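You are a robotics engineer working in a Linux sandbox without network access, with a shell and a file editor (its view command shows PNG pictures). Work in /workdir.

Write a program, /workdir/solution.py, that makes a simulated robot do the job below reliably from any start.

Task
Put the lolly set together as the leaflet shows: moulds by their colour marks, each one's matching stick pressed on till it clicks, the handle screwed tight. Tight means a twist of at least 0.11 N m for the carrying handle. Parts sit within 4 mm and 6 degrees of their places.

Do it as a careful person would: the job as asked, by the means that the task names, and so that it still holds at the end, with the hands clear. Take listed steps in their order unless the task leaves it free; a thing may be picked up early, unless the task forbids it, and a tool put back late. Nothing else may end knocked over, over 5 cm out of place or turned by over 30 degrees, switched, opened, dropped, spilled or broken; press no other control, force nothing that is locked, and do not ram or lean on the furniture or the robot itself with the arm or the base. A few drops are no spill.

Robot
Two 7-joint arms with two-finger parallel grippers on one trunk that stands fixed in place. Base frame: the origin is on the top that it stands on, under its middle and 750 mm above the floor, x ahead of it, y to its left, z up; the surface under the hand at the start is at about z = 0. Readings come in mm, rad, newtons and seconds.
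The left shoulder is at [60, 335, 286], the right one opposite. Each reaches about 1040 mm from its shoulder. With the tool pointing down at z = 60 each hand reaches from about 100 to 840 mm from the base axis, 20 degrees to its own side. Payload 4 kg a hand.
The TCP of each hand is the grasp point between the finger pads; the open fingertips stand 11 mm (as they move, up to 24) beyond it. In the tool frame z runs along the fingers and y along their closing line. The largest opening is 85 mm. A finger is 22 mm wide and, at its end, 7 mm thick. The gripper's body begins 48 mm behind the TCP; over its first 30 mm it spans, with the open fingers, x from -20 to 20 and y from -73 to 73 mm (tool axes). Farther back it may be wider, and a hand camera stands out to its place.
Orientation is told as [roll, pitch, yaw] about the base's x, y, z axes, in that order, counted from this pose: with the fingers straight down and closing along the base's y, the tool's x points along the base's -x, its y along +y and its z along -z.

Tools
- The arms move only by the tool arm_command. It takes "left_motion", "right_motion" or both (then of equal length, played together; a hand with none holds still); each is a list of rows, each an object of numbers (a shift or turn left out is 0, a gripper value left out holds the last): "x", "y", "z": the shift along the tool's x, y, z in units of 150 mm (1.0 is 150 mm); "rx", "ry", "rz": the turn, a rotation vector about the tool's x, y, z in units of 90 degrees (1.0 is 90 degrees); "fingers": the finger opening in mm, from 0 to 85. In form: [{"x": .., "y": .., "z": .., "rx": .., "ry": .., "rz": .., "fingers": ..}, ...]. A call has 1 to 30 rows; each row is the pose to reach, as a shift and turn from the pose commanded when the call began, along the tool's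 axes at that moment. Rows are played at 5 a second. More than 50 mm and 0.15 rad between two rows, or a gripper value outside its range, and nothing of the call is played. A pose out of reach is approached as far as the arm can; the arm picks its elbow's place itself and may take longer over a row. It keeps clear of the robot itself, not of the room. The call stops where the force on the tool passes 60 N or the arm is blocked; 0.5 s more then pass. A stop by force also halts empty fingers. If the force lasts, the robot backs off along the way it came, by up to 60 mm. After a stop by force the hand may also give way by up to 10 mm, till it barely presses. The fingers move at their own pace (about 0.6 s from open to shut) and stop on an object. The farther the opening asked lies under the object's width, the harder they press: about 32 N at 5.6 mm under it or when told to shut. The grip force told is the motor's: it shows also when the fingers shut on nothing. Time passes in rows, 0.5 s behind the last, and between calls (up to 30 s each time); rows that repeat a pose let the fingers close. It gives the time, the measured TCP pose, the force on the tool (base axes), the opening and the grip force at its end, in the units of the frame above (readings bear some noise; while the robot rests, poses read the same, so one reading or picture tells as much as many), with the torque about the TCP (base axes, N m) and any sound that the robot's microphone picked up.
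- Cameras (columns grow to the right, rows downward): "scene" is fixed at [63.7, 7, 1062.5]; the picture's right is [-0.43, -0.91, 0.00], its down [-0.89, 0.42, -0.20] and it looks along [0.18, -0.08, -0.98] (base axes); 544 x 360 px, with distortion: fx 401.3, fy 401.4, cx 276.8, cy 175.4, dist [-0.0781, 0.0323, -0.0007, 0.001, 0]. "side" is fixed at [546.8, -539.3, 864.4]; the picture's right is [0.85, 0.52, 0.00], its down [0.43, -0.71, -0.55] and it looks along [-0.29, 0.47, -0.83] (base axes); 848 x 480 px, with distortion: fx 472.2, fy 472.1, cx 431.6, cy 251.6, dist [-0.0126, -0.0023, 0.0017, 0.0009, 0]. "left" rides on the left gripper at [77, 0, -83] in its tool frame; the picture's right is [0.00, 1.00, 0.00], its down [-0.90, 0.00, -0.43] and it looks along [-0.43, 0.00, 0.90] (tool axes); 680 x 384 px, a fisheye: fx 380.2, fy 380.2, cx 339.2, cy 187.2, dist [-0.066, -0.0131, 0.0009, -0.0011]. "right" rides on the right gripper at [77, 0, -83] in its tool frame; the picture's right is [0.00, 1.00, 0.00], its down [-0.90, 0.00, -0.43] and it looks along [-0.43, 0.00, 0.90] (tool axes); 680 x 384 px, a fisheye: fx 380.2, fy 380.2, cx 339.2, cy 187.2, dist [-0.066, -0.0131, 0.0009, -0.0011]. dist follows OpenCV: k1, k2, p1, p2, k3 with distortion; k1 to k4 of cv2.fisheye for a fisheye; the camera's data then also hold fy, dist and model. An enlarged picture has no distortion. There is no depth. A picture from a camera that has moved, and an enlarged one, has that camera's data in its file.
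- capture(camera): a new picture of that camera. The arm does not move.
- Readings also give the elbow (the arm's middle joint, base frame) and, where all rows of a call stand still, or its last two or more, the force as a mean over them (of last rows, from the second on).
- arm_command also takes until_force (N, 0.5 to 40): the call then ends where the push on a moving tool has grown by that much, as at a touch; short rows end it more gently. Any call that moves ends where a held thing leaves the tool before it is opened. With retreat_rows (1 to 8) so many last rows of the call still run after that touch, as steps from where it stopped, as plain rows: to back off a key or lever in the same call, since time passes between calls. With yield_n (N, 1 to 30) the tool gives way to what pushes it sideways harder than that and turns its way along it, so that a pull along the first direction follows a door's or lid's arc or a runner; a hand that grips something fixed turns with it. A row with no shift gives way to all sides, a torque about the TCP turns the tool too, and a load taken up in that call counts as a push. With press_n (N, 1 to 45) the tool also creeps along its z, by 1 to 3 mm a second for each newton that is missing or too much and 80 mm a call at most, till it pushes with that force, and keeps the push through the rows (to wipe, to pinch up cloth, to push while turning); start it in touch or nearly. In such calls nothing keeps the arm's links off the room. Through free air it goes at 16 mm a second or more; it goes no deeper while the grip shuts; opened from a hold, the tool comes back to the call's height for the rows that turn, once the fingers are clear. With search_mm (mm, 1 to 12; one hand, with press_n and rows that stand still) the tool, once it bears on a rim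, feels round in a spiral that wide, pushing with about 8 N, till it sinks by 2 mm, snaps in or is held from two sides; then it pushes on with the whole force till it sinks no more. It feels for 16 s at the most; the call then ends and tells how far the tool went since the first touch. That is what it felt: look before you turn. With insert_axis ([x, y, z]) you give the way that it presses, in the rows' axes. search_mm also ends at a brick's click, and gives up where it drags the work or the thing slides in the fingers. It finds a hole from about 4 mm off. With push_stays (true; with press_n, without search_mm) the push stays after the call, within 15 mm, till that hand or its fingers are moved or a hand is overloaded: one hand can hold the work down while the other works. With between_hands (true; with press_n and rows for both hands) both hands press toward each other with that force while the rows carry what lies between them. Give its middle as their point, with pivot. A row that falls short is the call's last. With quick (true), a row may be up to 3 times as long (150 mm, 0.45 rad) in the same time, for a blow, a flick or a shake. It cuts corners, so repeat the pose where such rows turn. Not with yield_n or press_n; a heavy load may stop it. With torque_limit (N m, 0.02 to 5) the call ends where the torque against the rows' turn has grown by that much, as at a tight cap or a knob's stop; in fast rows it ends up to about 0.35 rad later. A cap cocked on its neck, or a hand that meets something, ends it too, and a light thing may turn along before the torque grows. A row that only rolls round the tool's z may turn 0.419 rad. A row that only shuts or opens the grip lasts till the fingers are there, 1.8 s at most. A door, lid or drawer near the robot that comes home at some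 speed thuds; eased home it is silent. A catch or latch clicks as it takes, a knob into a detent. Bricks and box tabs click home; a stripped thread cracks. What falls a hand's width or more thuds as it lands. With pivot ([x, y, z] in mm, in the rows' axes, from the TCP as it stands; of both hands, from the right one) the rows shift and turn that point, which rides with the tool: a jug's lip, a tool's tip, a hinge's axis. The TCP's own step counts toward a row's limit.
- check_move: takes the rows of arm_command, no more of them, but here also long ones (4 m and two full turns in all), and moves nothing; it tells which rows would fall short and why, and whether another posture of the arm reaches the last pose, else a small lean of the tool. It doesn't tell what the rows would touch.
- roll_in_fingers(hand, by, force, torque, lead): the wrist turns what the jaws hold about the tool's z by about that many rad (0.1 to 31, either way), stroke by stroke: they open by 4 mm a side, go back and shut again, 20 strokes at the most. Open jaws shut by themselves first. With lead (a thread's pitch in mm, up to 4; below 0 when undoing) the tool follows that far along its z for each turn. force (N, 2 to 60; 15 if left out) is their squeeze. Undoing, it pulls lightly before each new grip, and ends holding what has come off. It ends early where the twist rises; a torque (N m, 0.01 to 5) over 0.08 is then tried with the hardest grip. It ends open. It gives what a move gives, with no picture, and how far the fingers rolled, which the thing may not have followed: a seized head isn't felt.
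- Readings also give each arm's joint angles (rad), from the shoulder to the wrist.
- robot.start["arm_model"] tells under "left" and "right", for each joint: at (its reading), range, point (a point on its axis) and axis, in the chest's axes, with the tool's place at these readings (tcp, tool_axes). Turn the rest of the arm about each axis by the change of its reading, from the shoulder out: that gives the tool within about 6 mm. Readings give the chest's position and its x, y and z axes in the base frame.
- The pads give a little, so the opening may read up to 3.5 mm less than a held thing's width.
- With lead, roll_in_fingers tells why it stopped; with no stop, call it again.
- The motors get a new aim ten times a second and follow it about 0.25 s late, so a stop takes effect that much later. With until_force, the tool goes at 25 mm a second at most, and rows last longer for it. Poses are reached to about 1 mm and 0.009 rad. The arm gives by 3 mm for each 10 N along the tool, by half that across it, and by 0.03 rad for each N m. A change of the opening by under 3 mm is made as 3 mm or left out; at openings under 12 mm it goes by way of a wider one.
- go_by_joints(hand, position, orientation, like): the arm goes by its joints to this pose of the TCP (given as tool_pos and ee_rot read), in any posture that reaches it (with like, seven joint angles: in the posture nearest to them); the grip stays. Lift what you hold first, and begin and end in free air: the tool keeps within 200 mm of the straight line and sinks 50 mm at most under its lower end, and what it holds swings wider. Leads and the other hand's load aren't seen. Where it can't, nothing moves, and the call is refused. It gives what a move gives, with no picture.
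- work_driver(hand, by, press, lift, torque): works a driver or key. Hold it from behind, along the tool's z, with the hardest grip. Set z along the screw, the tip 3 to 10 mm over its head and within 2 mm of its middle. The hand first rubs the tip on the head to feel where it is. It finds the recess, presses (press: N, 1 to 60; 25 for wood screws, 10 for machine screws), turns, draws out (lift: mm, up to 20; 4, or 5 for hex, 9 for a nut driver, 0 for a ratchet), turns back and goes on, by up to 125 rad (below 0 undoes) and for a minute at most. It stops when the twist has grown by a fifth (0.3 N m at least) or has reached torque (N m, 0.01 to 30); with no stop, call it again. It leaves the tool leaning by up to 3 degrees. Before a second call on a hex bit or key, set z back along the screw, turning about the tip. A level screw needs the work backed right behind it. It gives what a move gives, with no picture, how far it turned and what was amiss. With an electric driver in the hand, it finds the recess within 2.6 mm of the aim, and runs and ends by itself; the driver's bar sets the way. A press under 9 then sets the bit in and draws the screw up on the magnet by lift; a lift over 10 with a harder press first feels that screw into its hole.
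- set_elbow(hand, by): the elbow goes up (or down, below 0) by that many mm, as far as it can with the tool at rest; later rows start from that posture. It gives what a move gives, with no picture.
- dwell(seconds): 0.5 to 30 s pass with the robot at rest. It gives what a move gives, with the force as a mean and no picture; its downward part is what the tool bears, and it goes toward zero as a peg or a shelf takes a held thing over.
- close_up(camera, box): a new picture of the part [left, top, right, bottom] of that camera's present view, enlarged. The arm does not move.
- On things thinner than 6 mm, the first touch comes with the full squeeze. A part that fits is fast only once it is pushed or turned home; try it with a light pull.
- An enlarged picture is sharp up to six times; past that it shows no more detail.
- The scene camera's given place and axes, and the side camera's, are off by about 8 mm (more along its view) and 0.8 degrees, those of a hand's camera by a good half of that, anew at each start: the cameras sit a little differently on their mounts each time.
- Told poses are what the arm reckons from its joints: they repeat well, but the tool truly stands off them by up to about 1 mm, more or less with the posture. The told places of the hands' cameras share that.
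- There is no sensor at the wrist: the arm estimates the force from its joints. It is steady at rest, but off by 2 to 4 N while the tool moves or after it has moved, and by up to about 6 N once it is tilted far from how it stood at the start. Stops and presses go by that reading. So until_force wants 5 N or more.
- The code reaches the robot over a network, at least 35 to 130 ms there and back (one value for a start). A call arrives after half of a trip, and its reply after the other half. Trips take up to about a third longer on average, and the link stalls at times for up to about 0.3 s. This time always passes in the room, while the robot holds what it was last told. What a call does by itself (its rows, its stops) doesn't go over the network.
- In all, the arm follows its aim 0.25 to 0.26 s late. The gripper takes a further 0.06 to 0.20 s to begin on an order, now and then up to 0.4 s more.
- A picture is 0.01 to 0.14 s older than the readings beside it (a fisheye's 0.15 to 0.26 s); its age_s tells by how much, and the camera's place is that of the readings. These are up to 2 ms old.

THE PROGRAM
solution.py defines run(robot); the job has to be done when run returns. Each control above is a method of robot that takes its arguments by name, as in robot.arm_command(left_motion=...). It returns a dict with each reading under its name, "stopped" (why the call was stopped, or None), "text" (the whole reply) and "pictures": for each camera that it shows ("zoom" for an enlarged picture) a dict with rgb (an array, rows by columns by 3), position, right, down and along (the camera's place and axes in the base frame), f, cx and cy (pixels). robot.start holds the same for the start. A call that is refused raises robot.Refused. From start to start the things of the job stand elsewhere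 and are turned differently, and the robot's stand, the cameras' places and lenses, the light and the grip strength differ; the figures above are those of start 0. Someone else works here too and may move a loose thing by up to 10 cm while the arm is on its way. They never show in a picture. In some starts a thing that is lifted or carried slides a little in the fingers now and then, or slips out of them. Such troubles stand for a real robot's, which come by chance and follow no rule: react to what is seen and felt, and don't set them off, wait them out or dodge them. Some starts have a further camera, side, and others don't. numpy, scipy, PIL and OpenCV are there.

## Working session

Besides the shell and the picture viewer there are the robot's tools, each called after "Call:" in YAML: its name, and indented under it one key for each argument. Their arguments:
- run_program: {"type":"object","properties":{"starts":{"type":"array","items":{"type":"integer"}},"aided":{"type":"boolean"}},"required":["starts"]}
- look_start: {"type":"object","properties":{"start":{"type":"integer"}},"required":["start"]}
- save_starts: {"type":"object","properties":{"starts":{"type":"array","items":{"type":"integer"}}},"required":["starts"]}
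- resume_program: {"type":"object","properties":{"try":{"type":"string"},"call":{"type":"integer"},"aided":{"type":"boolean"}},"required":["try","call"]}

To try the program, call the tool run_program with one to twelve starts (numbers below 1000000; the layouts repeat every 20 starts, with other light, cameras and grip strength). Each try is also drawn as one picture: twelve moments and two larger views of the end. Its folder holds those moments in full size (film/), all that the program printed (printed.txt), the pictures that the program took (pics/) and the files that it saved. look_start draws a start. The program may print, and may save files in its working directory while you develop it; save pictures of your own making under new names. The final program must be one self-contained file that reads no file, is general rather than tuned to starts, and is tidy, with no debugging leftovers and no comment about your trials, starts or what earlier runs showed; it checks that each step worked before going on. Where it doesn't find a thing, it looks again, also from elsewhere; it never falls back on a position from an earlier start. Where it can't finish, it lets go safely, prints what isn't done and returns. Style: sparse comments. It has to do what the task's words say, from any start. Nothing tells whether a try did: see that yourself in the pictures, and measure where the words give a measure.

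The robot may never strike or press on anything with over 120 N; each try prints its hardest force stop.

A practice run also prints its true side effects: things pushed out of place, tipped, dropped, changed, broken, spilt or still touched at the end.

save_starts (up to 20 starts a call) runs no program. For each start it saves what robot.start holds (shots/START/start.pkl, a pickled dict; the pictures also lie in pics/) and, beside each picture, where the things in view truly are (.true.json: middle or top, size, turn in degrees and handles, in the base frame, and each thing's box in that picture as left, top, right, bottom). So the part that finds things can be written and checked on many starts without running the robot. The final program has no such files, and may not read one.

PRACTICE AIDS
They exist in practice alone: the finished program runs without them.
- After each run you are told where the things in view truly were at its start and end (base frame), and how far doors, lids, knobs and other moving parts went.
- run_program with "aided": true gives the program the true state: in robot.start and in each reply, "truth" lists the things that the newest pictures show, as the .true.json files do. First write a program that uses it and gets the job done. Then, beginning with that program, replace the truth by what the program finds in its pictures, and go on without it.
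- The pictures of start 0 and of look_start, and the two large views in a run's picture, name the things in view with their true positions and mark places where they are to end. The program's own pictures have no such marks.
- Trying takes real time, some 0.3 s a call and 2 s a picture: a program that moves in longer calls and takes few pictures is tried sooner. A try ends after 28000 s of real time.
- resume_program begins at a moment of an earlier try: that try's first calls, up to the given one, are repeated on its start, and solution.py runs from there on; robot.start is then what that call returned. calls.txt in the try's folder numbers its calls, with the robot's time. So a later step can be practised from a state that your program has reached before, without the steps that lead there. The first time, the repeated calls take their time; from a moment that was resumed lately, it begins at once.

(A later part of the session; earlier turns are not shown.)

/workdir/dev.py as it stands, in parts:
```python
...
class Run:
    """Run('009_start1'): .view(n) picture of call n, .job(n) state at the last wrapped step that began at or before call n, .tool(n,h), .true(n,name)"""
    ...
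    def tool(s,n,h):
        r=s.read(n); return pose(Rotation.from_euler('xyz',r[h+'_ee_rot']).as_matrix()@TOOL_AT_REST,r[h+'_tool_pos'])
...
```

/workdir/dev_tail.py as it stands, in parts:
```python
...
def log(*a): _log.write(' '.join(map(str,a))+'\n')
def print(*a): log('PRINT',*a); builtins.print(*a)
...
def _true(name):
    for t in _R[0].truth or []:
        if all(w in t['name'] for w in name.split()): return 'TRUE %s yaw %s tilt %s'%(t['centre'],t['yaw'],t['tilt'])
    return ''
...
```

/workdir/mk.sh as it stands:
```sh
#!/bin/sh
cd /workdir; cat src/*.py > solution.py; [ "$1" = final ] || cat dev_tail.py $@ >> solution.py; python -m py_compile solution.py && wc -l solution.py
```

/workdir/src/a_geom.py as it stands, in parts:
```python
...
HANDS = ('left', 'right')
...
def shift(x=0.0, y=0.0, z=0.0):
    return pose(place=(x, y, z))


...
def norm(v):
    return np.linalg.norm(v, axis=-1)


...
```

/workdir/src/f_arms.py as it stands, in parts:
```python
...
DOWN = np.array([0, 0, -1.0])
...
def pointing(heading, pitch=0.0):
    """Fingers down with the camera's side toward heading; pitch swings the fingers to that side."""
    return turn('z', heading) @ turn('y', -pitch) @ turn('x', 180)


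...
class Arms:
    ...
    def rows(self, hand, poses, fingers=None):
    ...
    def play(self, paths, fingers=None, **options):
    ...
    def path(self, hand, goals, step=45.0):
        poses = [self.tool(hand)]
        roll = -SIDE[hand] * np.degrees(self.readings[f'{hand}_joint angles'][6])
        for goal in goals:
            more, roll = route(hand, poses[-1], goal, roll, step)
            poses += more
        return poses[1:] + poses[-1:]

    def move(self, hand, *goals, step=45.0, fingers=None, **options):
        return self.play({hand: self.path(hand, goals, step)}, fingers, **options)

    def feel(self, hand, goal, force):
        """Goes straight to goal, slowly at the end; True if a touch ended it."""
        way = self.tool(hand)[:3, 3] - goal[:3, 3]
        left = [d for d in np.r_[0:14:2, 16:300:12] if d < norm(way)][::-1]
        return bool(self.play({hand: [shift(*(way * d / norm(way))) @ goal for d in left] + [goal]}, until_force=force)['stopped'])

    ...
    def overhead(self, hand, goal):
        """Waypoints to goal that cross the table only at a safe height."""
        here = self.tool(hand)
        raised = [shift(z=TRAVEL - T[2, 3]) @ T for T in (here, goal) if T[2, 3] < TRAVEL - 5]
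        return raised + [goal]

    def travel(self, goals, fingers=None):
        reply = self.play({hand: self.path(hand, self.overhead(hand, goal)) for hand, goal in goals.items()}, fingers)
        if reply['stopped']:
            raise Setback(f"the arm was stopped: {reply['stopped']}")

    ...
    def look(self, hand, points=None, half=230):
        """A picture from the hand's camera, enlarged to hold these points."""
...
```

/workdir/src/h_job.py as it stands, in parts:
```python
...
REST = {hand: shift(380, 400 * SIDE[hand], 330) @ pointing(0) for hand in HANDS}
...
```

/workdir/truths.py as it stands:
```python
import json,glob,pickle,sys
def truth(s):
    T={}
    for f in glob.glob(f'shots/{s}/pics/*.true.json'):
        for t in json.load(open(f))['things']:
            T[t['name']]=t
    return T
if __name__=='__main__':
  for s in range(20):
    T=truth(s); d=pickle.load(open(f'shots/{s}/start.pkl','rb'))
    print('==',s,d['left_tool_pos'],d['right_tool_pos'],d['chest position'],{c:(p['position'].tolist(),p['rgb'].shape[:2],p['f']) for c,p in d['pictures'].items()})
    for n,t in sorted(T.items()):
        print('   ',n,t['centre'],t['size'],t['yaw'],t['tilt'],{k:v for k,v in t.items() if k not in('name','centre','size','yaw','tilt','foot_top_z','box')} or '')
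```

View /workdir/pics/m.png

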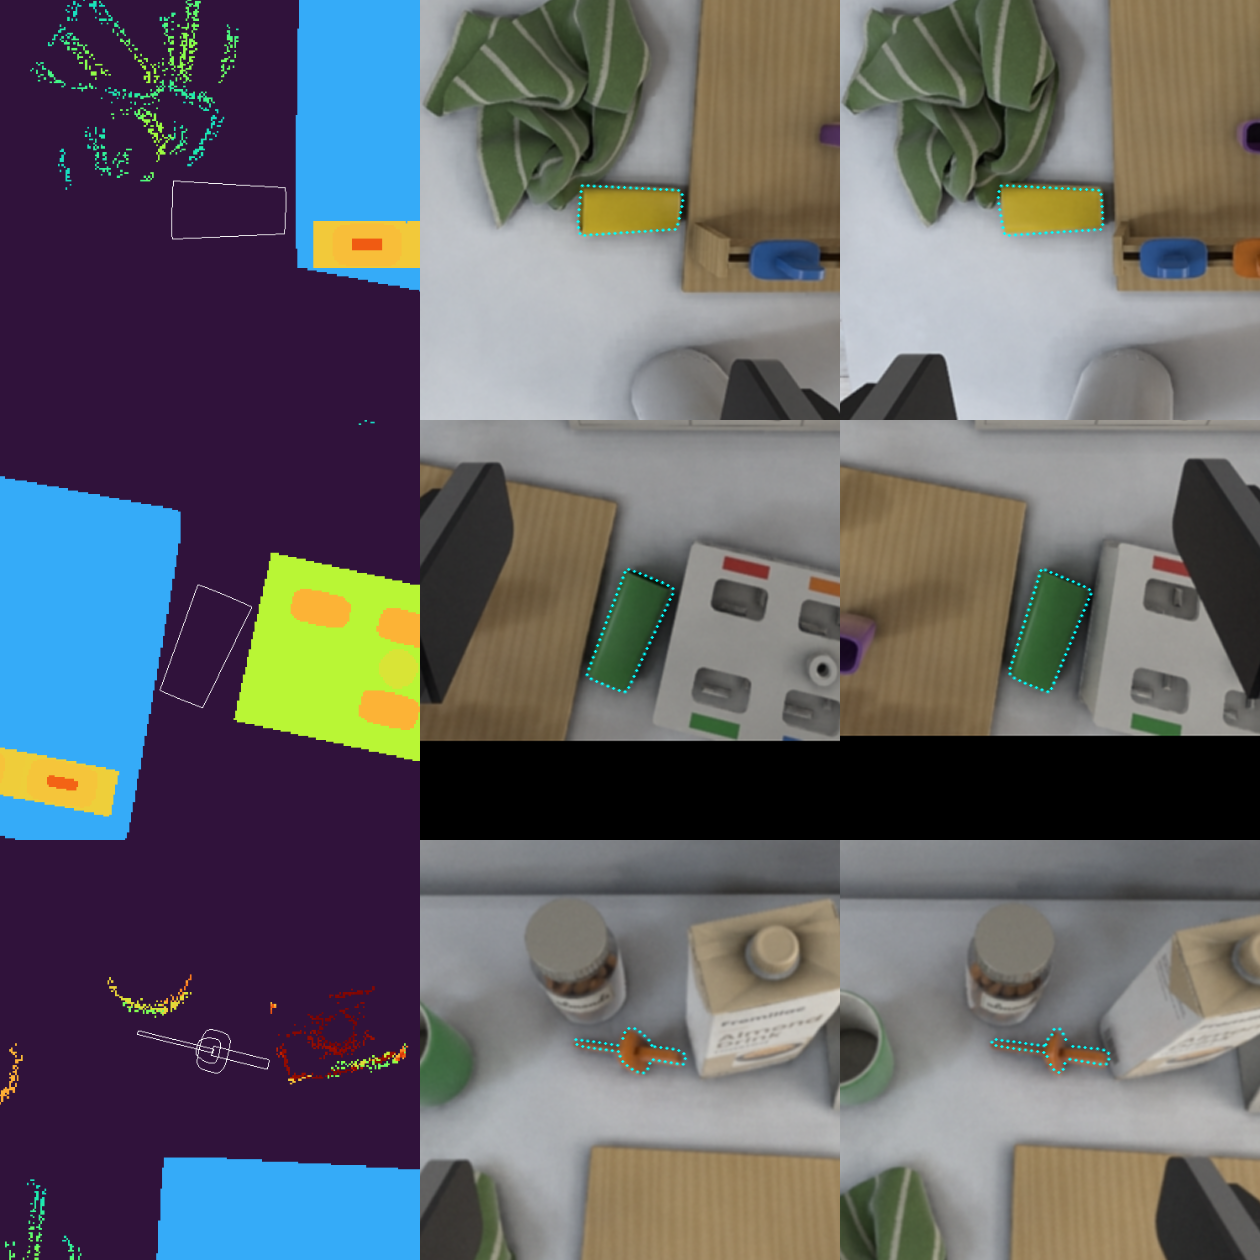

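```bash
cd /workdir
cat > t12.py <<'E'
from dev import *
# things that changed place between pictures while no hand was near
for d in sorted(glob.glob('runs/0*_start*')):
    if d[5:8] not in sys.argv[1:]: continue
    R=Run(d[5:]); last={t['name']:(0,np.array(t['centre'])) for t in R.L[0].get('truth') or []}
    for n in range(1,len(R.L)):
        if isinstance(R.L[n][2],str): continue
        for t in R.L[n][2].get('truth') or []:
            if 'centre' not in t or t['name']=='lid': continue
            c=np.array(t['centre'])
            if t['name'] in last and norm(c-last[t['name']][1])>8:
                m,o=last[t['name']]
                near=min(norm(R.tool(k,h)[:3,3]-o) for k in range(m,n+1) for h in HANDS)
                if near>75: print(d[5:],t['name'],m,n,o,c,round(near))
            last[t['name']]=n,c
E
python t12.py 009 010 011; grep -n -B3 -A28 -m1 'did not go down' runs/011_start15/log.txt | grep -v ' pic ' | cut -c1-170 | head -12; grep -B2 'left the tool' runs/011_start15/log.txt | cut -c1-170
cat > x_drag.py <<'E'
def _run(robot):
    a=Arms(robot); h='left'
    T=shift(315,150,75)@pointing(-112+90+90-90)
    T=shift(315,150,90)@pointing(-22+180)
    a.travel({'right':REST['right']})
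    a.travel({h:T},10)
    a.look(h); log(_true('green mould'))
    a.feel(h,shift(z=-60)@T,5)
    t=a.tool(h); d=np.array([np.cos(np.radians(-13)),np.sin(np.radians(-13)),0])
    a.play({h:[shift(*(d*s))@t for s in np.arange(0,101,6)]},press_n=6,insert_axis=(DOWN@t[:3,:3]).tolist())
    a.move(h,shift(z=80)@a.tool(h)); a.look(h); log(_true('green mould'),_true('stand'))
    for G in (shift(62,258,285)@pointing(180,47),shift(330,300,200)@pointing(90),shift(200,330,30)@pointing(90)):
        P=a.path(h,a.overhead(h,G)); P=P[::-1][::(len(P)+29)//30][::-1]
        r=robot.check_move(left_motion=a.rows(h,P)); log(list(r.keys()))
E
./mk.sh x_drag.py
```

```text
009_start0 drying board 10 14 [313. 255.  38.] [ 308. -368.   38.] 397
009_start0 drying board 36 45 [ 308. -368.   38.] [313. 255.  38.] 302
009_start0 drying board 51 52 [313. 255.  38.] [ 308. -368.   38.] 159
009_start0 drying board 81 87 [ 308. -368.   38.] [313. 255.  38.] 138
009_start0 drying board 98 99 [313. 255.  38.] [ 308. -368.   38.] 138
009_start0 drying board 113 126 [ 308. -368.   38.] [313. 255.  38.] 217
009_start0 drying board 132 132 [313. 255.  38.] [ 308. -368.   38.] 300
009_start0 drying board 132 133 [ 308. -368.   38.] [313. 255.  38.] 301
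009_start0 drying board 133 133 [313. 255.  38.] [ 308. -368.   38.] 300
009_start0 drying board 133 134 [ 308. -368.   38.] [313. 255.  38.] 301
009_start0 drying board 134 134 [313. 255.  38.] [ 308. -368.   38.] 300
009_start0 drying board 134 135 [ 308. -368.   38.] [313. 255.  38.] 301
009_start0 drying board 135 135 [313. 255.  38.] [ 308. -368.   38.] 302
009_start0 drying board 135 136 [ 308. -368.   38.] [313. 255.  38.] 301
009_start0 drying board 139 140 [313. 255.  38.] [ 308. -368.   38.] 281
009_start0 drying board 140 140 [ 308. -368.   38.] [313. 255.  38.] 301
009_start0 drying board 140 141 [313. 255.  38.] [ 308. -368.   38.] 354
009_start0 drying board 143 143 [ 308. -368.   38.] [313. 255.  38.] 301
009_start0 drying board 143 144 [313. 255.  38.] [ 308. -368.   38.] 364
009_start0 drying board 144 144 [ 308. -368.   38.] [313. 255.  38.] 301
009_start0 drying board 161 163 [313. 255.  38.] [ 308. -368.   38.] 281
009_start0 drying board 184 188 [ 308. -368.   38.] [313. 255.  38.] 247
009_start0 drying board 194 195 [313. 255.  38.] [ 308. -368.   38.] 293
009_start0 drying board 204 204 [ 308. -368.   38.] [313. 255.  38.] 302
009_start0 drying board 205 205 [313. 255.  38.] [ 308. -368.   38.] 175
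009_start0 drying board 205 206 [ 308. -368.   38.] [313. 255.  38.] 302
009_start0 drying board 206 206 [313. 255.  38.] [ 308. -368.   38.] 175
009_start0 drying board 206 207 [ 308. -368.   38.] [313. 255.  38.] 302
009_start0 drying board 207 207 [313. 255.  38.] [ 308. -368.   38.] 162
009_start0 drying board 207 208 [ 308. -368.   38.] [313. 255.  38.] 302
009_start0 drying board 219 221 [313. 255.  38.] [ 308. -368.   38.] 287
009_start0 drying board 235 237 [ 308. -368.   38.] [313. 255.  38.] 288
009_start0 drying board 243 243 [313. 255.  38.] [ 308. -368.   38.] 284
009_start0 drying board 259 265 [ 308. -368.   38.] [313. 255.  38.] 187
009_start0 drying board 269 270 [313. 255.  38.] [ 308. -368.   38.] 290
009_start1 drying board 34 46 [ 255. -365.   38.] [267. 279.  38.] 318
009_start1 drying board 53 54 [267. 279.  38.] [ 255. -365.   38.] 288
009_start1 drying board 96 106 [ 255. -365.   38.] [267. 279.  38.] 138
009_start1 drying board 112 113 [267. 279.  38.] [ 255. -365.   38.] 138
009_start1 drying board 127 138 [ 255. -365.   38.] [267. 279.  38.] 218
009_start1 drying board 152 153 [267. 279.  38.] [ 255. -365.   38.] 295
009_start1 drying board 157 160 [ 255. -365.   38.] [267. 279.  38.] 320
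009_start1 drying board 175 176 [267. 279.  38.] [ 255. -365.   38.] 296
009_start2 drying board 4 8 [306. 398.  38.] [ 297. -223.   38.] 400
009_start2 drying board 10 50 [ 297. -223.   38.] [306. 398.  38.] 298
009_start2 drying board 51 54 [306. 398.  38.] [ 297. -223.   38.] 115
009_start2 drying board 85 91 [ 297. -223.   38.] [306. 398.  38.] 139
009_start2 drying board 102 103 [306. 398.  38.] [ 297. -223.   38.] 306
009_start2 drying board 116 121 [ 297. -223.   38.] [306. 398.  38.] 210
009_start2 drying board 140 142 [306. 398.  38.] [ 297. -223.   38.] 259
009_start2 drying board 147 158 [ 297. -223.   38.] [306. 398.  38.] 174
009_start2 drying board 198 201 [306. 398.  38.] [ 297. -223.   38.] 260
009_start3 drying board 36 46 [ 305. -319.   38.] [315. 332.  38.] 312
009_start3 drying board 51 52 [315. 332.  38.] [ 305. -319.   38.] 149
009_start3 drying board 89 91 [ 305. -319.   38.] [315. 332.  38.] 311
009_start3 drying board 96 97 [315. 332.  38.] [ 305. -319.   38.] 165
009_start3 drying board 127 133 [ 305. -319.   38.] [315. 332.  38.] 138
009_start3 drying board 143 144 [315. 332.  38.] [ 305. -319.   38.] 138
009_start3 drying board 158 169 [ 305. -319.   38.] [315. 332.  38.] 205
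009_start3 drying board 175 175 [315. 332.  38.] [ 305. -319.   38.] 299
009_start3 drying board 175 176 [ 305. -319.   38.] [315. 332.  38.] 312
009_start3 drying board 176 176 [315. 332.  38.] [ 305. -319.   38.] 299
009_start3 drying board 176 177 [ 305. -319.   38.] [315. 332.  38.] 312
009_start3 drying board 177 177 [315. 332.  38.] [ 305. -319.   38.] 299
009_start3 drying board 177 178 [ 305. -319.   38.] [315. 332.  38.] 311
009_start3 drying board 178 178 [315. 332.  38.] [ 305. -319.   38.] 300
009_start3 drying board 178 179 [ 305. -319.   38.] [315. 332.  38.] 311
009_start3 drying board 182 184 [315. 332.  38.] [ 305. -319.   38.] 282
009_start3 drying board 190 201 [ 305. -319.   38.] [315. 332.  38.] 279
009_start3 drying board 207 208 [315. 332.  38.] [ 305. -319.   38.] 298
009_start3 drying board 212 213 [ 305. -319.   38.] [315. 332.  38.] 311
009_start3 drying board 214 215 [315. 332.  38.] [ 305. -319.   38.] 320
009_start3 drying board 216 217 [ 305. -319.   38.] [315. 332.  38.] 311
009_start3 drying board 233 235 [315. 332.  38.] [ 305. -319.   38.] 285
009_start3 drying board 247 251 [ 305. -319.   38.] [315. 332.  38.] 291
009_start3 drying board 257 258 [315. 332.  38.] [ 305. -319.   38.] 287
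009_start3 drying board 262 263 [ 305. -319.   38.] [315. 332.  38.] 313
009_start3 drying board 264 265 [315. 332.  38.] [ 305. -319.   38.] 335
009_start3 drying board 274 280 [ 305. -319.   38.] [315. 332.  38.] 189
010_start3 drying board 36 46 [ 305. -319.   38.] [315. 332.  38.] 311
010_start3 drying board 51 52 [315. 332.  38.] [ 305. -319.   38.] 167
010_start3 drying board 82 95 [ 305. -319.   38.] [315. 332.  38.] 139
010_start3 drying board 105 106 [315. 332.  38.] [ 305. -319.   38.] 139
010_start3 drying board 120 131 [ 305. -319.   38.] [315. 332.  38.] 205
010_start3 drying board 138 138 [315. 332.  38.] [ 305. -319.   38.] 300
010_start3 drying board 138 139 [ 305. -319.   38.] [315. 332.  38.] 312
010_start3 drying board 139 139 [315. 332.  38.] [ 305. -319.   38.] 300
010_start3 drying board 139 140 [ 305. -319.   38.] [315. 332.  38.] 312
010_start3 drying board 140 140 [315. 332.  38.] [ 305. -319.   38.] 300
010_start3 drying board 140 141 [ 305. -319.   38.] [315. 332.  38.] 312
010_start3 drying board 141 141 [315. 332.  38.] [ 305. -319.   38.] 298
010_start3 drying board 141 142 [ 305. -319.   38.] [315. 332.  38.] 312
010_start3 drying board 145 147 [315. 332.  38.] [ 305. -319.   38.] 279
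010_start3 drying board 169 181 [ 305. -319.   38.] [315. 332.  38.] 176
010_start3 drying board 187 188 [315. 332.  38.] [ 305. -319.   38.] 299
010_start3 drying board 193 194 [ 305. -319.   38.] [315. 332.  38.] 312
010_start3 drying board 195 196 [315. 332.  38.] [ 305. -319.   38.] 318
010_start3 drying board 197 198 [ 305. -319.   38.] [315. 332.  38.] 312
010_start3 drying board 217 219 [315. 332.  38.] [ 305. -319.   38.] 283
010_start3 drying board 234 238 [ 305. -319.   38.] [315. 332.  38.] 293
010_start3 drying board 244 245 [315. 332.  38.] [ 305. -319.   38.] 287
010_start3 drying board 264 271 [ 305. -319.   38.] [315. 332.  38.] 190
010_start3 drying board 277 278 [315. 332.  38.] [ 305. -319.   38.] 293
010_start4 drying board 10 14 [314. 251.  38.] [ 299. -377.   38.] 398
010_start4 drying board 36 48 [ 299. -377.   38.] [314. 251.  38.] 305
010_start4 drying board 49 52 [314. 251.  38.] [ 299. -377.   38.] 181
010_start4 drying board 82 88 [ 299. -377.   38.] [314. 251.  38.] 139
010_start4 drying board 99 100 [314. 251.  38.] [ 299. -377.   38.] 139
010_start4 drying board 114 125 [ 299. -377.   38.] [314. 251.  38.] 159
010_start4 drying board 131 131 [314. 251.  38.] [ 299. -377.   38.] 297
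010_start4 drying board 131 132 [ 299. -377.   38.] [314. 251.  38.] 304
010_start4 drying board 132 132 [314. 251.  38.] [ 299. -377.   38.] 297
010_start4 drying board 132 133 [ 299. -377.   38.] [314. 251.  38.] 304
010_start4 drying board 133 133 [314. 251.  38.] [ 299. -377.   38.] 297
010_start4 drying board 133 134 [ 299. -377.   38.] [314. 251.  38.] 304
010_start4 drying board 134 134 [314. 251.  38.] [ 299. -377.   38.] 297
010_start4 drying board 134 135 [ 299. -377.   38.] [314. 251.  38.] 304
010_start4 drying board 137 137 [314. 251.  38.] [ 299. -377.   38.] 278
010_start4 drying board 137 138 [ 299. -377.   38.] [314. 251.  38.] 304
010_start4 drying board 138 138 [314. 251.  38.] [ 299. -377.   38.] 278
010_start4 drying board 146 158 [ 299. -377.   38.] [314. 251.  38.] 272
010_start4 drying board 164 165 [314. 251.  38.] [ 299. -377.   38.] 291
010_start4 drying board 170 171 [ 299. -377.   38.] [314. 251.  38.] 304
010_start4 drying board 172 173 [314. 251.  38.] [ 299. -377.   38.] 316
010_start4 drying board 174 175 [ 299. -377.   38.] [314. 251.  38.] 304
010_start4 drying board 175 175 [314. 251.  38.] [ 299. -377.   38.] 308
010_start4 drying board 175 176 [ 299. -377.   38.] [314. 251.  38.] 304
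010_start4 drying board 176 176 [314. 251.  38.] [ 299. -377.   38.] 177
010_start4 drying board 176 177 [ 299. -377.   38.] [314. 251.  38.] 304
010_start4 drying board 177 177 [314. 251.  38.] [ 299. -377.   38.] 177
010_start4 drying board 177 178 [ 299. -377.   38.] [314. 251.  38.] 304
010_start4 drying board 178 178 [314. 251.  38.] [ 299. -377.   38.] 163
010_start4 drying board 178 179 [ 299. -377.   38.] [314. 251.  38.] 304
010_start4 drying board 181 185 [314. 251.  38.] [ 299. -377.   38.] 189
010_start4 drying board 185 186 [ 299. -377.   38.] [314. 251.  38.] 304
010_start4 drying board 193 195 [314. 251.  38.] [ 299. -377.   38.] 284
010_start4 drying board 208 212 [ 299. -377.   38.] [314. 251.  38.] 277
010_start4 drying board 218 218 [314. 251.  38.] [ 299. -377.   38.] 280
010_start4 drying board 226 227 [ 299. -377.   38.] [314. 251.  38.] 302
010_start4 drying board 228 229 [314. 251.  38.] [ 299. -377.   38.] 320
010_start4 drying board 237 244 [ 299. -377.   38.] [314. 251.  38.] 188
010_start4 drying board 248 252 [314. 251.  38.] [ 299. -377.   38.] 291
010_start4 drying board 284 285 [ 299. -377.   38.] [314. 251.  38.] 304
010_start5 drying board 10 29 [305. 315.  38.] [ 307. -324.   38.] 374
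010_start5 drying board 34 46 [ 307. -324.   38.] [305. 315.  38.] 311
010_start5 drying board 52 53 [305. 315.  38.] [ 307. -324.   38.] 289
010_start5 drying board 95 105 [ 307. -324.   38.] [305. 315.  38.] 139
010_start5 drying board 110 111 [305. 315.  38.] [ 307. -324.   38.] 139
010_start5 drying board 143 144 [ 307. -324.   38.] [305. 315.  38.] 310
010_start5 drying board 145 146 [305. 315.  38.] [ 307. -324.   38.] 328
010_start5 drying board 154 155 [ 307. -324.   38.] [305. 315.  38.] 310
010_start5 drying board 168 170 [305. 315.  38.] [ 307. -324.   38.] 281
010_start5 drying board 176 188 [ 307. -324.   38.] [305. 315.  38.] 267
010_start5 drying board 194 195 [305. 315.  38.] [ 307. -324.   38.] 295
010_start5 drying board 204 205 [ 307. -324.   38.] [305. 315.  38.] 309
010_start5 drying board 206 206 [305. 315.  38.] [ 307. -324.   38.] 175
010_start5 drying board 206 207 [ 307. -324.   38.] [305. 315.  38.] 310
010_start5 drying board 207 207 [305. 315.  38.] [ 307. -324.   38.] 175
010_start5 drying board 207 208 [ 307. -324.   38.] [305. 315.  38.] 310
010_start5 drying board 208 208 [305. 315.  38.] [ 307. -324.   38.] 165
010_start5 drying board 208 209 [ 307. -324.   38.] [305. 315.  38.] 309
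010_start5 drying board 213 214 [305. 315.  38.] [ 307. -324.   38.] 287
010_start5 drying board 214 214 [ 307. -324.   38.] [305. 315.  38.] 310
010_start5 drying board 214 215 [305. 315.  38.] [ 307. -324.   38.] 361
010_start5 drying board 215 215 [ 307. -324.   38.] [305. 315.  38.] 310
010_start5 drying board 228 247 [305. 315.  38.] [ 307. -324.   38.] 374
010_start5 drying board 247 248 [ 307. -324.   38.] [305. 315.  38.] 310
010_start5 drying board 248 248 [305. 315.  38.] [ 307. -324.   38.] 319
010_start5 drying board 248 250 [ 307. -324.   38.] [305. 315.  38.] 310
010_start5 drying board 250 250 [305. 315.  38.] [ 307. -324.   38.] 319
010_start5 drying board 250 251 [ 307. -324.   38.] [305. 315.  38.] 310
010_start5 drying board 251 251 [305. 315.  38.] [ 307. -324.   38.] 319
010_start5 drying board 251 252 [ 307. -324.   38.] [305. 315.  38.] 310
010_start5 drying board 252 252 [305. 315.  38.] [ 307. -324.   38.] 320
010_start5 drying board 252 253 [ 307. -324.   38.] [305. 315.  38.] 310
010_start5 drying board 253 253 [305. 315.  38.] [ 307. -324.   38.] 320
010_start5 drying board 253 254 [ 307. -324.   38.] [305. 315.  38.] 310
010_start5 drying board 254 254 [305. 315.  38.] [ 307. -324.   38.] 321
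010_start5 drying board 254 255 [ 307. -324.   38.] [305. 315.  38.] 310
010_start5 drying board 255 255 [305. 315.  38.] [ 307. -324.   38.] 321
010_start5 drying board 255 256 [ 307. -324.   38.] [305. 315.  38.] 310
010_start5 drying board 256 256 [305. 315.  38.] [ 307. -324.   38.] 321
010_start5 drying board 256 257 [ 307. -324.   38.] [305. 315.  38.] 310
010_start5 drying board 257 257 [305. 315.  38.] [ 307. -324.   38.] 321
010_start5 drying board 257 258 [ 307. -324.   38.] [305. 315.  38.] 310
010_start5 drying board 258 258 [305. 315.  38.] [ 307. -324.   38.] 321
010_start5 drying board 258 259 [ 307. -324.   38.] [305. 315.  38.] 310
010_start5 drying board 259 259 [305. 315.  38.] [ 307. -324.   38.] 321
010_start5 drying board 259 260 [ 307. -324.   38.] [305. 315.  38.] 310
010_start5 drying board 266 267 [305. 315.  38.] [ 307. -324.   38.] 283
010_start5 drying board 292 299 [ 307. -324.   38.] [305. 315.  38.] 191
010_start5 drying board 303 304 [305. 315.  38.] [ 307. -324.   38.] 293
011_start11 drying board 10 14 [309. 270.  38.] [ 305. -365.   38.] 396
011_start11 drying board 94 105 [ 305. -365.   38.] [309. 270.  38.] 139
011_start11 drying board 112 113 [309. 270.  38.] [ 305. -365.   38.] 320
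011_start11 drying board 120 121 [ 305. -365.   38.] [309. 270.  38.] 274
011_start11 drying board 121 123 [309. 270.  38.] [ 305. -365.   38.] 311
011_start11 drying board 151 152 [ 305. -365.   38.] [309. 270.  38.] 303
011_start11 drying board 159 160 [309. 270.  38.] [ 305. -365.   38.] 290
011_start11 drying board 160 160 [ 305. -365.   38.] [309. 270.  38.] 303
011_start11 drying board 160 161 [309. 270.  38.] [ 305. -365.   38.] 319
011_start11 drying board 161 161 [ 305. -365.   38.] [309. 270.  38.] 303
011_start11 drying board 161 162 [309. 270.  38.] [ 305. -365.   38.] 319
011_start11 drying board 162 162 [ 305. -365.   38.] [309. 270.  38.] 303
011_start11 drying board 163 163 [309. 270.  38.] [ 305. -365.   38.] 318
011_start11 drying board 163 164 [ 305. -365.   38.] [309. 270.  38.] 303
011_start11 drying board 166 166 [309. 270.  38.] [ 305. -365.   38.] 299
< truncated lines 208-291 >
...art18 drying board 145 145 [306. 248.  38.] [ 307. -374.   38.] 267
011_start18 drying board 145 146 [ 307. -374.   38.] [306. 248.  38.] 301
011_start18 drying board 146 146 [306. 248.  38.] [ 307. -374.   38.] 268
011_start18 drying board 146 147 [ 307. -374.   38.] [306. 248.  38.] 301
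011_start18 drying board 147 147 [306. 248.  38.] [ 307. -374.   38.] 223
011_start18 drying board 147 148 [ 307. -374.   38.] [306. 248.  38.] 301
011_start18 drying board 148 148 [306. 248.  38.] [ 307. -374.   38.] 223
011_start18 drying board 148 149 [ 307. -374.   38.] [306. 248.  38.] 301
011_start18 drying board 149 149 [306. 248.  38.] [ 307. -374.   38.] 246
011_start18 drying board 149 150 [ 307. -374.   38.] [306. 248.  38.] 301
011_start18 drying board 150 150 [306. 248.  38.] [ 307. -374.   38.] 246
011_start18 drying board 158 169 [ 307. -374.   38.] [306. 248.  38.] 285
011_start18 drying board 174 174 [306. 248.  38.] [ 307. -374.   38.] 174
011_start18 drying board 178 179 [ 307. -374.   38.] [306. 248.  38.] 303
011_start18 drying board 181 182 [306. 248.  38.] [ 307. -374.   38.] 301
011_start18 drying board 183 184 [ 307. -374.   38.] [306. 248.  38.] 303
011_start18 drying board 184 184 [306. 248.  38.] [ 307. -374.   38.] 174
011_start18 drying board 184 185 [ 307. -374.   38.] [306. 248.  38.] 303
011_start18 drying board 185 185 [306. 248.  38.] [ 307. -374.   38.] 174
011_start18 drying board 185 186 [ 307. -374.   38.] [306. 248.  38.] 303
011_start18 drying board 186 186 [306. 248.  38.] [ 307. -374.   38.] 163
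011_start18 drying board 186 187 [ 307. -374.   38.] [306. 248.  38.] 303
011_start18 drying board 187 187 [306. 248.  38.] [ 307. -374.   38.] 135
011_start18 drying board 187 188 [ 307. -374.   38.] [306. 248.  38.] 303
011_start18 drying board 188 188 [306. 248.  38.] [ 307. -374.   38.] 135
011_start18 drying board 188 189 [ 307. -374.   38.] [306. 248.  38.] 303
011_start18 drying board 189 189 [306. 248.  38.] [ 307. -374.   38.] 187
011_start18 drying board 189 190 [ 307. -374.   38.] [306. 248.  38.] 303
011_start18 drying board 199 201 [306. 248.  38.] [ 307. -374.   38.] 259
011_start18 drying board 206 217 [ 307. -374.   38.] [306. 248.  38.] 192
011_start18 drying board 222 223 [307. 248.  38.] [ 307. -374.   38.] 191
011_start18 drying board 223 223 [ 307. -374.   38.] [307. 248.  38.] 302
011_start18 drying board 223 224 [307. 248.  38.] [ 307. -374.   38.] 342
011_start18 drying board 224 224 [ 307. -374.   38.] [307. 248.  38.] 302
011_start18 drying board 224 225 [307. 248.  38.] [ 307. -374.   38.] 342
011_start18 drying board 225 225 [ 307. -374.   38.] [307. 248.  38.] 302
011_start18 drying board 225 226 [307. 248.  38.] [ 307. -374.   38.] 342
011_start18 drying board 226 226 [ 307. -374.   38.] [307. 248.  38.] 302
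011_start18 drying board 227 227 [307. 248.  38.] [ 307. -374.   38.] 303
011_start18 drying board 227 228 [ 307. -374.   38.] [307. 248.  38.] 302
011_start18 drying board 230 230 [307. 248.  38.] [ 307. -374.   38.] 309
011_start18 drying board 230 231 [ 307. -374.   38.] [307. 248.  38.] 302
011_start18 drying board 231 231 [307. 248.  38.] [ 307. -374.   38.] 309
011_start18 drying board 238 244 [ 307. -374.   38.] [307. 248.  38.] 189
011_start18 drying board 248 250 [307. 248.  38.] [ 307. -374.   38.] 258
011_start18 drying board 280 281 [ 307. -374.   38.] [307. 248.  38.] 302
011_start18 drying board 281 282 [307. 248.  38.] [ 307. -374.   38.] 317
011_start6 drying board 10 14 [317. 223.  38.] [ 308. -428.   38.] 401
011_start6 drying board 36 45 [ 308. -428.   38.] [317. 223.  38.] 301
011_start6 drying board 51 52 [317. 223.  38.] [ 308. -428.   38.] 183
011_start6 drying board 98 104 [ 308. -428.   38.] [317. 223.  38.] 140
011_start6 drying board 115 116 [317. 223.  38.] [ 308. -428.   38.] 140
011_start6 drying board 130 141 [ 308. -428.   38.] [317. 223.  38.] 155
011_start6 drying board 146 147 [317. 223.  38.] [ 308. -428.   38.] 203
011_start6 drying board 147 147 [ 308. -428.   38.] [317. 223.  38.] 302
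011_start6 drying board 147 148 [317. 223.  38.] [ 308. -428.   38.] 332
011_start6 drying board 148 148 [ 308. -428.   38.] [317. 223.  38.] 302
011_start6 drying board 148 149 [317. 223.  38.] [ 308. -428.   38.] 332
011_start6 drying board 149 149 [ 308. -428.   38.] [317. 223.  38.] 302
011_start6 drying board 149 150 [317. 223.  38.] [ 308. -428.   38.] 332
011_start6 drying board 150 150 [ 308. -428.   38.] [317. 223.  38.] 302
011_start6 drying board 151 151 [317. 223.  38.] [ 308. -428.   38.] 298
011_start6 drying board 151 152 [ 308. -428.   38.] [317. 223.  38.] 302
011_start6 drying board 152 152 [317. 223.  38.] [ 308. -428.   38.] 298
011_start6 drying board 152 153 [ 308. -428.   38.] [317. 223.  38.] 302
011_start6 drying board 153 153 [317. 223.  38.] [ 308. -428.   38.] 315
011_start6 drying board 153 154 [ 308. -428.   38.] [317. 223.  38.] 302
011_start6 drying board 154 154 [317. 223.  38.] [ 308. -428.   38.] 315
011_start6 drying board 169 173 [ 308. -428.   38.] [317. 223.  38.] 273
011_start6 drying board 179 180 [317. 223.  38.] [ 308. -428.   38.] 174
011_start6 drying board 188 189 [ 308. -428.   38.] [317. 223.  38.] 302
011_start6 drying board 194 195 [317. 223.  38.] [ 308. -428.   38.] 187
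011_start6 drying board 198 199 [ 308. -428.   38.] [317. 223.  38.] 302
011_start6 drying board 203 205 [317. 223.  38.] [ 308. -428.   38.] 305
011_start6 drying board 220 222 [ 308. -428.   38.] [317. 223.  38.] 276
011_start6 drying board 229 229 [317. 223.  38.] [ 308. -428.   38.] 290
011_start6 drying board 238 239 [ 308. -428.   38.] [317. 223.  38.] 302
011_start6 drying board 239 241 [317. 223.  38.] [ 308. -428.   38.] 285
011_start6 drying board 247 253 [ 308. -428.   38.] [317. 223.  38.] 300
011_start6 drying board 254 258 [317. 223.  38.] [ 308. -428.   38.] 303
011_start7 drying board 10 29 [298. 313.  38.] [ 308. -327.   38.] 375
011_start7 drying board 36 46 [ 308. -327.   38.] [298. 313.  38.] 308
011_start7 drying board 52 53 [298. 313.  38.] [ 308. -327.   38.] 296
011_start7 drying board 90 101 [ 308. -327.   38.] [298. 313.  38.] 139
011_start7 drying board 106 107 [298. 313.  38.] [ 308. -327.   38.] 139
011_start7 drying board 121 131 [ 308. -327.   38.] [298. 313.  38.] 218
011_start7 drying board 140 140 [298. 313.  38.] [ 308. -327.   38.] 299
011_start7 drying board 140 141 [ 308. -327.   38.] [298. 313.  38.] 309
011_start7 drying board 144 146 [298. 313.  38.] [ 308. -327.   38.] 280
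011_start7 drying board 152 170 [ 308. -327.   38.] [298. 313.  38.] 267
011_start7 drying board 175 175 [298. 313.  38.] [ 308. -327.   38.] 175
011_start7 drying board 175 176 [ 308. -327.   38.] [298. 313.  38.] 308
011_start7 drying board 176 177 [298. 313.  38.] [ 308. -327.   38.] 294
011_start7 drying board 181 182 [ 308. -327.   38.] [298. 313.  38.] 308
011_start7 drying board 183 184 [298. 313.  38.] [ 308. -327.   38.] 321
011_start7 drying board 185 186 [ 308. -327.   38.] [298. 313.  38.] 308
011_start7 drying board 186 186 [298. 313.  38.] [ 308. -327.   38.] 313
011_start7 drying board 186 187 [ 308. -327.   38.] [298. 313.  38.] 308
011_start7 drying board 187 187 [298. 313.  38.] [ 308. -327.   38.] 177
011_start7 drying board 187 188 [ 308. -327.   38.] [298. 313.  38.] 308
011_start7 drying board 188 188 [298. 313.  38.] [ 308. -327.   38.] 177
011_start7 drying board 188 189 [ 308. -327.   38.] [298. 313.  38.] 308
011_start7 drying board 189 189 [298. 313.  38.] [ 308. -327.   38.] 165
011_start7 drying board 189 190 [ 308. -327.   38.] [298. 313.  38.] 308
011_start7 drying board 190 190 [298. 313.  38.] [ 308. -327.   38.] 138
011_start7 drying board 190 191 [ 308. -327.   38.] [298. 313.  38.] 308
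011_start7 drying board 191 191 [298. 313.  38.] [ 308. -327.   38.] 138
011_start7 drying board 191 192 [ 308. -327.   38.] [298. 313.  38.] 308
011_start7 drying board 192 192 [298. 313.  38.] [ 308. -327.   38.] 190
011_start7 drying board 192 197 [ 308. -327.   38.] [298. 313.  38.] 308
011_start7 drying board 201 203 [298. 313.  38.] [ 308. -327.   38.] 292
011_start7 drying board 215 219 [ 308. -327.   38.] [298. 313.  38.] 281
011_start7 drying board 224 225 [298. 313.  38.] [ 308. -327.   38.] 191
011_start7 drying board 229 230 [ 308. -327.   38.] [298. 313.  38.] 310
011_start7 drying board 231 232 [298. 313.  38.] [ 308. -327.   38.] 321
011_start7 drying board 240 246 [ 308. -327.   38.] [298. 313.  38.] 191
011_start7 drying board 250 252 [298. 313.  38.] [ 308. -327.   38.] 290
011_start8 drying board 10 14 [300. 211.  38.] [ 301. -415.   38.] 402
011_start8 drying board 70 71 [ 301. -415.   38.] [300. 211.  38.] 303
011_start8 drying board 72 73 [300. 211.  38.] [ 301. -415.   38.] 310
011_start8 drying board 81 82 [ 301. -415.   38.] [300. 211.  38.] 138
011_start8 drying board 97 98 [300. 211.  38.] [ 301. -415.   38.] 138
011_start8 drying board 120 131 [ 301. -415.   38.] [300. 211.  38.] 195
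011_start8 drying board 136 137 [300. 211.  38.] [ 301. -415.   38.] 158
011_start8 drying board 137 137 [ 301. -415.   38.] [300. 211.  38.] 303
011_start8 drying board 137 138 [300. 211.  38.] [ 301. -415.   38.] 322
011_start8 drying board 138 138 [ 301. -415.   38.] [300. 211.  38.] 303
011_start8 drying board 138 144 [300. 211.  38.] [ 301. -415.   38.] 286
011_start8 drying board 144 144 [ 301. -415.   38.] [300. 211.  38.] 302
011_start8 drying board 144 145 [300. 211.  38.] [ 301. -415.   38.] 320
011_start8 drying board 145 145 [ 301. -415.   38.] [300. 211.  38.] 302
011_start8 drying board 145 146 [300. 211.  38.] [ 301. -415.   38.] 320
011_start8 drying board 146 146 [ 301. -415.   38.] [300. 211.  38.] 302
011_start8 drying board 146 147 [300. 211.  38.] [ 301. -415.   38.] 320
011_start8 drying board 147 147 [ 301. -415.   38.] [300. 211.  38.] 302
011_start8 drying board 148 148 [300. 211.  38.] [ 301. -415.   38.] 285
011_start8 drying board 148 149 [ 301. -415.   38.] [300. 211.  38.] 302
011_start8 drying board 149 149 [300. 211.  38.] [ 301. -415.   38.] 285
011_start8 drying board 149 150 [ 301. -415.   38.] [300. 211.  38.] 302
011_start8 drying board 150 150 [300. 211.  38.] [ 301. -415.   38.] 303
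011_start8 drying board 150 151 [ 301. -415.   38.] [300. 211.  38.] 302
011_start8 drying board 151 151 [300. 211.  38.] [ 301. -415.   38.] 303
011_start9 drying board 10 29 [300. 314.  38.] [ 300. -333.   38.] 376
011_start9 drying board 36 46 [ 300. -333.   38.] [300. 314.  38.] 309
011_start9 drying board 51 52 [300. 314.  38.] [ 300. -333.   38.] 178
011_start9 drying board 87 93 [ 300. -333.   38.] [300. 314.  38.] 139
011_start9 drying board 104 105 [300. 314.  38.] [ 300. -333.   38.] 139
011_start9 drying board 119 129 [ 300. -333.   38.] [300. 314.  38.] 173
011_start9 drying board 135 135 [300. 314.  38.] [ 300. -333.   38.] 319
011_start9 drying board 135 136 [ 300. -333.   38.] [300. 314.  38.] 310
011_start9 drying board 136 136 [300. 314.  38.] [ 300. -333.   38.] 319
011_start9 drying board 136 137 [ 300. -333.   38.] [300. 314.  38.] 310
011_start9 drying board 137 137 [300. 314.  38.] [ 300. -333.   38.] 319
011_start9 drying board 137 138 [ 300. -333.   38.] [300. 314.  38.] 310
011_start9 drying board 138 138 [300. 314.  38.] [ 300. -333.   38.] 319
011_start9 drying board 138 139 [ 300. -333.   38.] [300. 314.  38.] 310
011_start9 drying board 139 139 [300. 314.  38.] [ 300. -333.   38.] 283
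011_start9 drying board 139 140 [ 300. -333.   38.] [300. 314.  38.] 310
011_start9 drying board 140 140 [300. 314.  38.] [ 300. -333.   38.] 283
011_start9 drying board 140 141 [ 300. -333.   38.] [300. 314.  38.] 310
011_start9 drying board 141 141 [300. 314.  38.] [ 300. -333.   38.] 303
011_start9 drying board 141 142 [ 300. -333.   38.] [300. 314.  38.] 310
011_start9 drying board 142 142 [300. 314.  38.] [ 300. -333.   38.] 303
011_start9 drying board 150 161 [ 300. -333.   38.] [300. 314.  38.] 271
011_start9 drying board 167 168 [300. 314.  38.] [ 300. -333.   38.] 295
011_start9 drying board 172 173 [ 300. -333.   38.] [300. 314.  38.] 310
011_start9 drying board 174 175 [300. 314.  38.] [ 300. -333.   38.] 325
011_start9 drying board 176 177 [ 300. -333.   38.] [300. 314.  38.] 310
011_start9 drying board 177 177 [300. 314.  38.] [ 300. -333.   38.] 313
011_start9 drying board 177 178 [ 300. -333.   38.] [300. 314.  38.] 310
011_start9 drying board 178 178 [300. 314.  38.] [ 300. -333.   38.] 177
011_start9 drying board 178 179 [ 300. -333.   38.] [300. 314.  38.] 310
011_start9 drying board 179 179 [300. 314.  38.] [ 300. -333.   38.] 177
011_start9 drying board 179 180 [ 300. -333.   38.] [300. 314.  38.] 310
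011_start9 drying board 180 180 [300. 314.  38.] [ 300. -333.   38.] 165
011_start9 drying board 180 181 [ 300. -333.   38.] [300. 314.  38.] 310
011_start9 drying board 181 181 [300. 314.  38.] [ 300. -333.   38.] 137
011_start9 drying board 181 182 [ 300. -333.   38.] [300. 314.  38.] 310
011_start9 drying board 182 182 [300. 314.  38.] [ 300. -333.   38.] 137
011_start9 drying board 182 183 [ 300. -333.   38.] [300. 314.  38.] 310
011_start9 drying board 183 183 [300. 314.  38.] [ 300. -333.   38.] 191
011_start9 drying board 187 188 [ 300. -333.   38.] [300. 314.  38.] 310
011_start9 drying board 192 194 [300. 314.  38.] [ 300. -333.   38.] 296
011_start9 drying board 209 211 [ 299. -333.   38.] [300. 314.  38.] 286
011_start9 drying board 217 217 [300. 314.  38.] [ 299. -333.   38.] 289
011_start9 drying board 240 254 [ 299. -333.   38.] [300. 314.  38.] 190
011_start9 drying board 255 259 [300. 314.  38.] [ 299. -333.   38.] 287
154-   track_stand  True q0.98 [299.3   0.4   0. ] yaw -12.6 tilt 0.0  TRUE [299.0, 1.0, 35.0] yaw -103.0 tilt 0 
155-#115 t250 right=2 [333.0, 62.3, 202.8] F[2, -1, 0] g44.0/28  
156-#116 t253 right=16 until=8 [333.4, 62.2, 152.7] F[1, 0, 0] g44.0/28 STOP stopped in row 6 (right hand): touch 
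157:PRINT the red mould did not go down into its place
158-#117 t255 right=8 [332.6, 62.3, 286.1] F[2, -1, -1] g44.0/28  
159-== red mould
160-#118 t257 right=7 [339.7, -70.6, 284.5] F[2, 0, -1] g44.0/28  
161-#119 t262 left_=19 [331.1, 118.2, 347.0] F[1, -2, -1] g85.2/0  
164-#122 t267 left_=19 [380.8, 399.5, 330.6] F[0, 0, 0] g85.2/0  
165-   show   q0.88 [321.5 -70.1 233.9] yaw 88.6 tilt 35.0 d[ 0.5 -0.   0.1] r[ 0.2 -5.2  0.6] TRUE [320.0, -70.0, 234.0] yaw -91.0 tilt 36 
166-#123 t270 right=9 [330.5, 63.3, 202.6] F[1, 0, 0] g44.0/28  
168-   look_in_hand  True q0.92 [343.9  60.7 150.6] yaw 78.0 tilt 0.6 d[ 0.1 -0.2  0.1] r[ 0.1  0.  -0.1] TRUE [343.0, 61.0, 150.0] yaw -102.0 tilt 1 
#96 t212 right=2 [313.1, -312.8, 102.3] F[2, 0, 0] g24.0/27  
#97 t215 right=9 [311.9, -312.5, 177.8] F[2, 0, 0] g24.0/28  
#98 t218 right=16 [325.8, -163.8, 284.6] F[1, -1, 0] g0.0/22 STOP stopped in row 14 (right hand): the held thing left the tool heard: thud
1410 solution.py
```

```bash
cd /workdir && sed -i "s/t\['name'\]=='lid'/t['name'] in ('lid','drying board')/" t12.py && python t12.py 009 010 011 | head -12
```

```text
011_start13 orange lolly stick 179 180 [531. 377.  30.] [534. 393.  22.] 449
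```

Call:
run_program:
  starts: [15]
  aided: true

```text
start 15: the program ran to its end; ended at 18 s after 11 calls; force stops 0; side effects: none; picture: runs/012_start15/film.png
truly, at the start (base frame, mm): lolly stand middle [299.0, 1.0, 35.0], turned -103.0 degrees; red lolly mould middle [313.0, -315.0, 53.0], turned -90.0 degrees; orange lolly mould middle [407.0, -503.0, 11.0], turned 5.0 degrees; yellow lolly mould middle [396.0, 375.0, 53.0], turned -134.0 degrees; green lolly mould middle [315.0, 150.0, 11.0], turned -112.0 degrees; blue lolly mould middle [403.0, -192.0, 53.0], turned -1.0 degrees; purple lolly mould middle [317.0, 311.0, 53.0], turned -101.0 degrees; red lolly stick middle [212.0, 257.0, 75.0], turned -101.0 degrees; orange lolly stick middle [225.0, 328.0, 75.0], turned -101.0 degrees; yellow lolly stick middle [220.0, -315.0, 75.0], turned -90.0 degrees; green lolly stick middle [220.0, -387.0, 75.0], turned -90.0 degrees; blue lolly stick middle [238.0, 398.0, 75.0], turned -101.0 degrees; purple lolly stick middle [220.0, -243.0, 75.0], turned -90.0 degrees; carrying handle middle [460.0, -242.0, 17.0], turned 32.0 degrees; lid middle [550.0, 290.0, 201.0], turned -78.0 degrees; almond drink carton middle [550.0, 290.0, 102.0], turned -78.0 degrees
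truly, at the end (base frame, mm): lolly stand middle [299.0, 1.0, 35.0], turned -103.0 degrees; red lolly mould middle [313.0, -315.0, 53.0], turned -90.0 degrees; orange lolly mould middle [407.0, -503.0, 11.0], turned 5.0 degrees; yellow lolly mould middle [396.0, 375.0, 53.0], turned -134.0 degrees; green lolly mould middle [405.0, 130.0, 11.0], turned -111.0 degrees; blue lolly mould middle [403.0, -192.0, 53.0], turned -1.0 degrees; purple lolly mould middle [317.0, 311.0, 53.0], turned -101.0 degrees; red lolly stick middle [212.0, 257.0, 75.0], turned -101.0 degrees; orange lolly stick middle [225.0, 328.0, 75.0], turned -101.0 degrees; yellow lolly stick middle [220.0, -315.0, 75.0], turned -90.0 degrees; green lolly stick middle [220.0, -387.0, 75.0], turned -90.0 degrees; blue lolly stick middle [238.0, 398.0, 75.0], turned -101.0 degrees; purple lolly stick middle [220.0, -243.0, 75.0], turned -90.0 degrees; carrying handle middle [460.0, -242.0, 17.0], turned 32.0 degrees; lolly leaflet middle [580.0, 0.0, 133.0], turned -90.0 degrees; almond drink carton middle [550.0, 290.0, 102.0], turned -78.0 degrees
```

```bash
cd /workdir; cut -c1-900 runs/012_start15/log.txt | tail -n +4 | head -20
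```

```text
#4 pic l
TRUE [315.0, 150.0, 11.0] yaw -112.0 tilt 88
#5 t12 left_=12 until=5 [315.2, 150.2, 46.8] F[-2, 0, 1] g9.6/0 STOP stopped in row 6 (left hand): touch 
#6 t16 left_=17 press=6 inser=[0.0, -0.0019999986666669333, 0.9999980000006667] [408.0, 129.0, 47.0] F[-3, 0, 5] g9.6/1  
#7 t18 left_=3 [408.6, 129.4, 124.4] F[0, 0, 0] g9.6/0  
#8 pic l
TRUE [405.0, 130.0, 11.0] yaw -111.0 tilt 88 TRUE [299.0, 1.0, 35.0] yaw -103.0 tilt 0
#9 left hand would fall short: row 13, 14 (row 13: the arm would meet the robot's body; short by 37.0 mm and 0.087 rad; no clear posture reaches the last pose from here)
['stopped', 'text', 'left hand would fall short', 'truth', 'pictures']
#10 left hand would fall short: row 15, 16, 17, 18, 19, 20, 21 (row 15: joint 6, 7 at its end (1 is at the shoulder); short by 3.0 mm and 1.658 rad; another posture of the arm reaches the last pose)
['stopped', 'text', 'left hand would fall short', 'truth', 'pictures']
#11 left hand would fall short: row 15, 16, 17, 18, 19, 20, 21, 22, 23, 24, 25 (row 15: joint 6, 7 at its end (1 is at the shoulder); short by 3.0 mm and 1.326 rad; no clear posture reaches the last pose from here; it does with the tool turned by [0.0, 0.524, 0.0] rad about the base axes)
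['stopped', 'text', 'left hand would fall short', 'truth', 'pictures']
cpu 0.725842523
```

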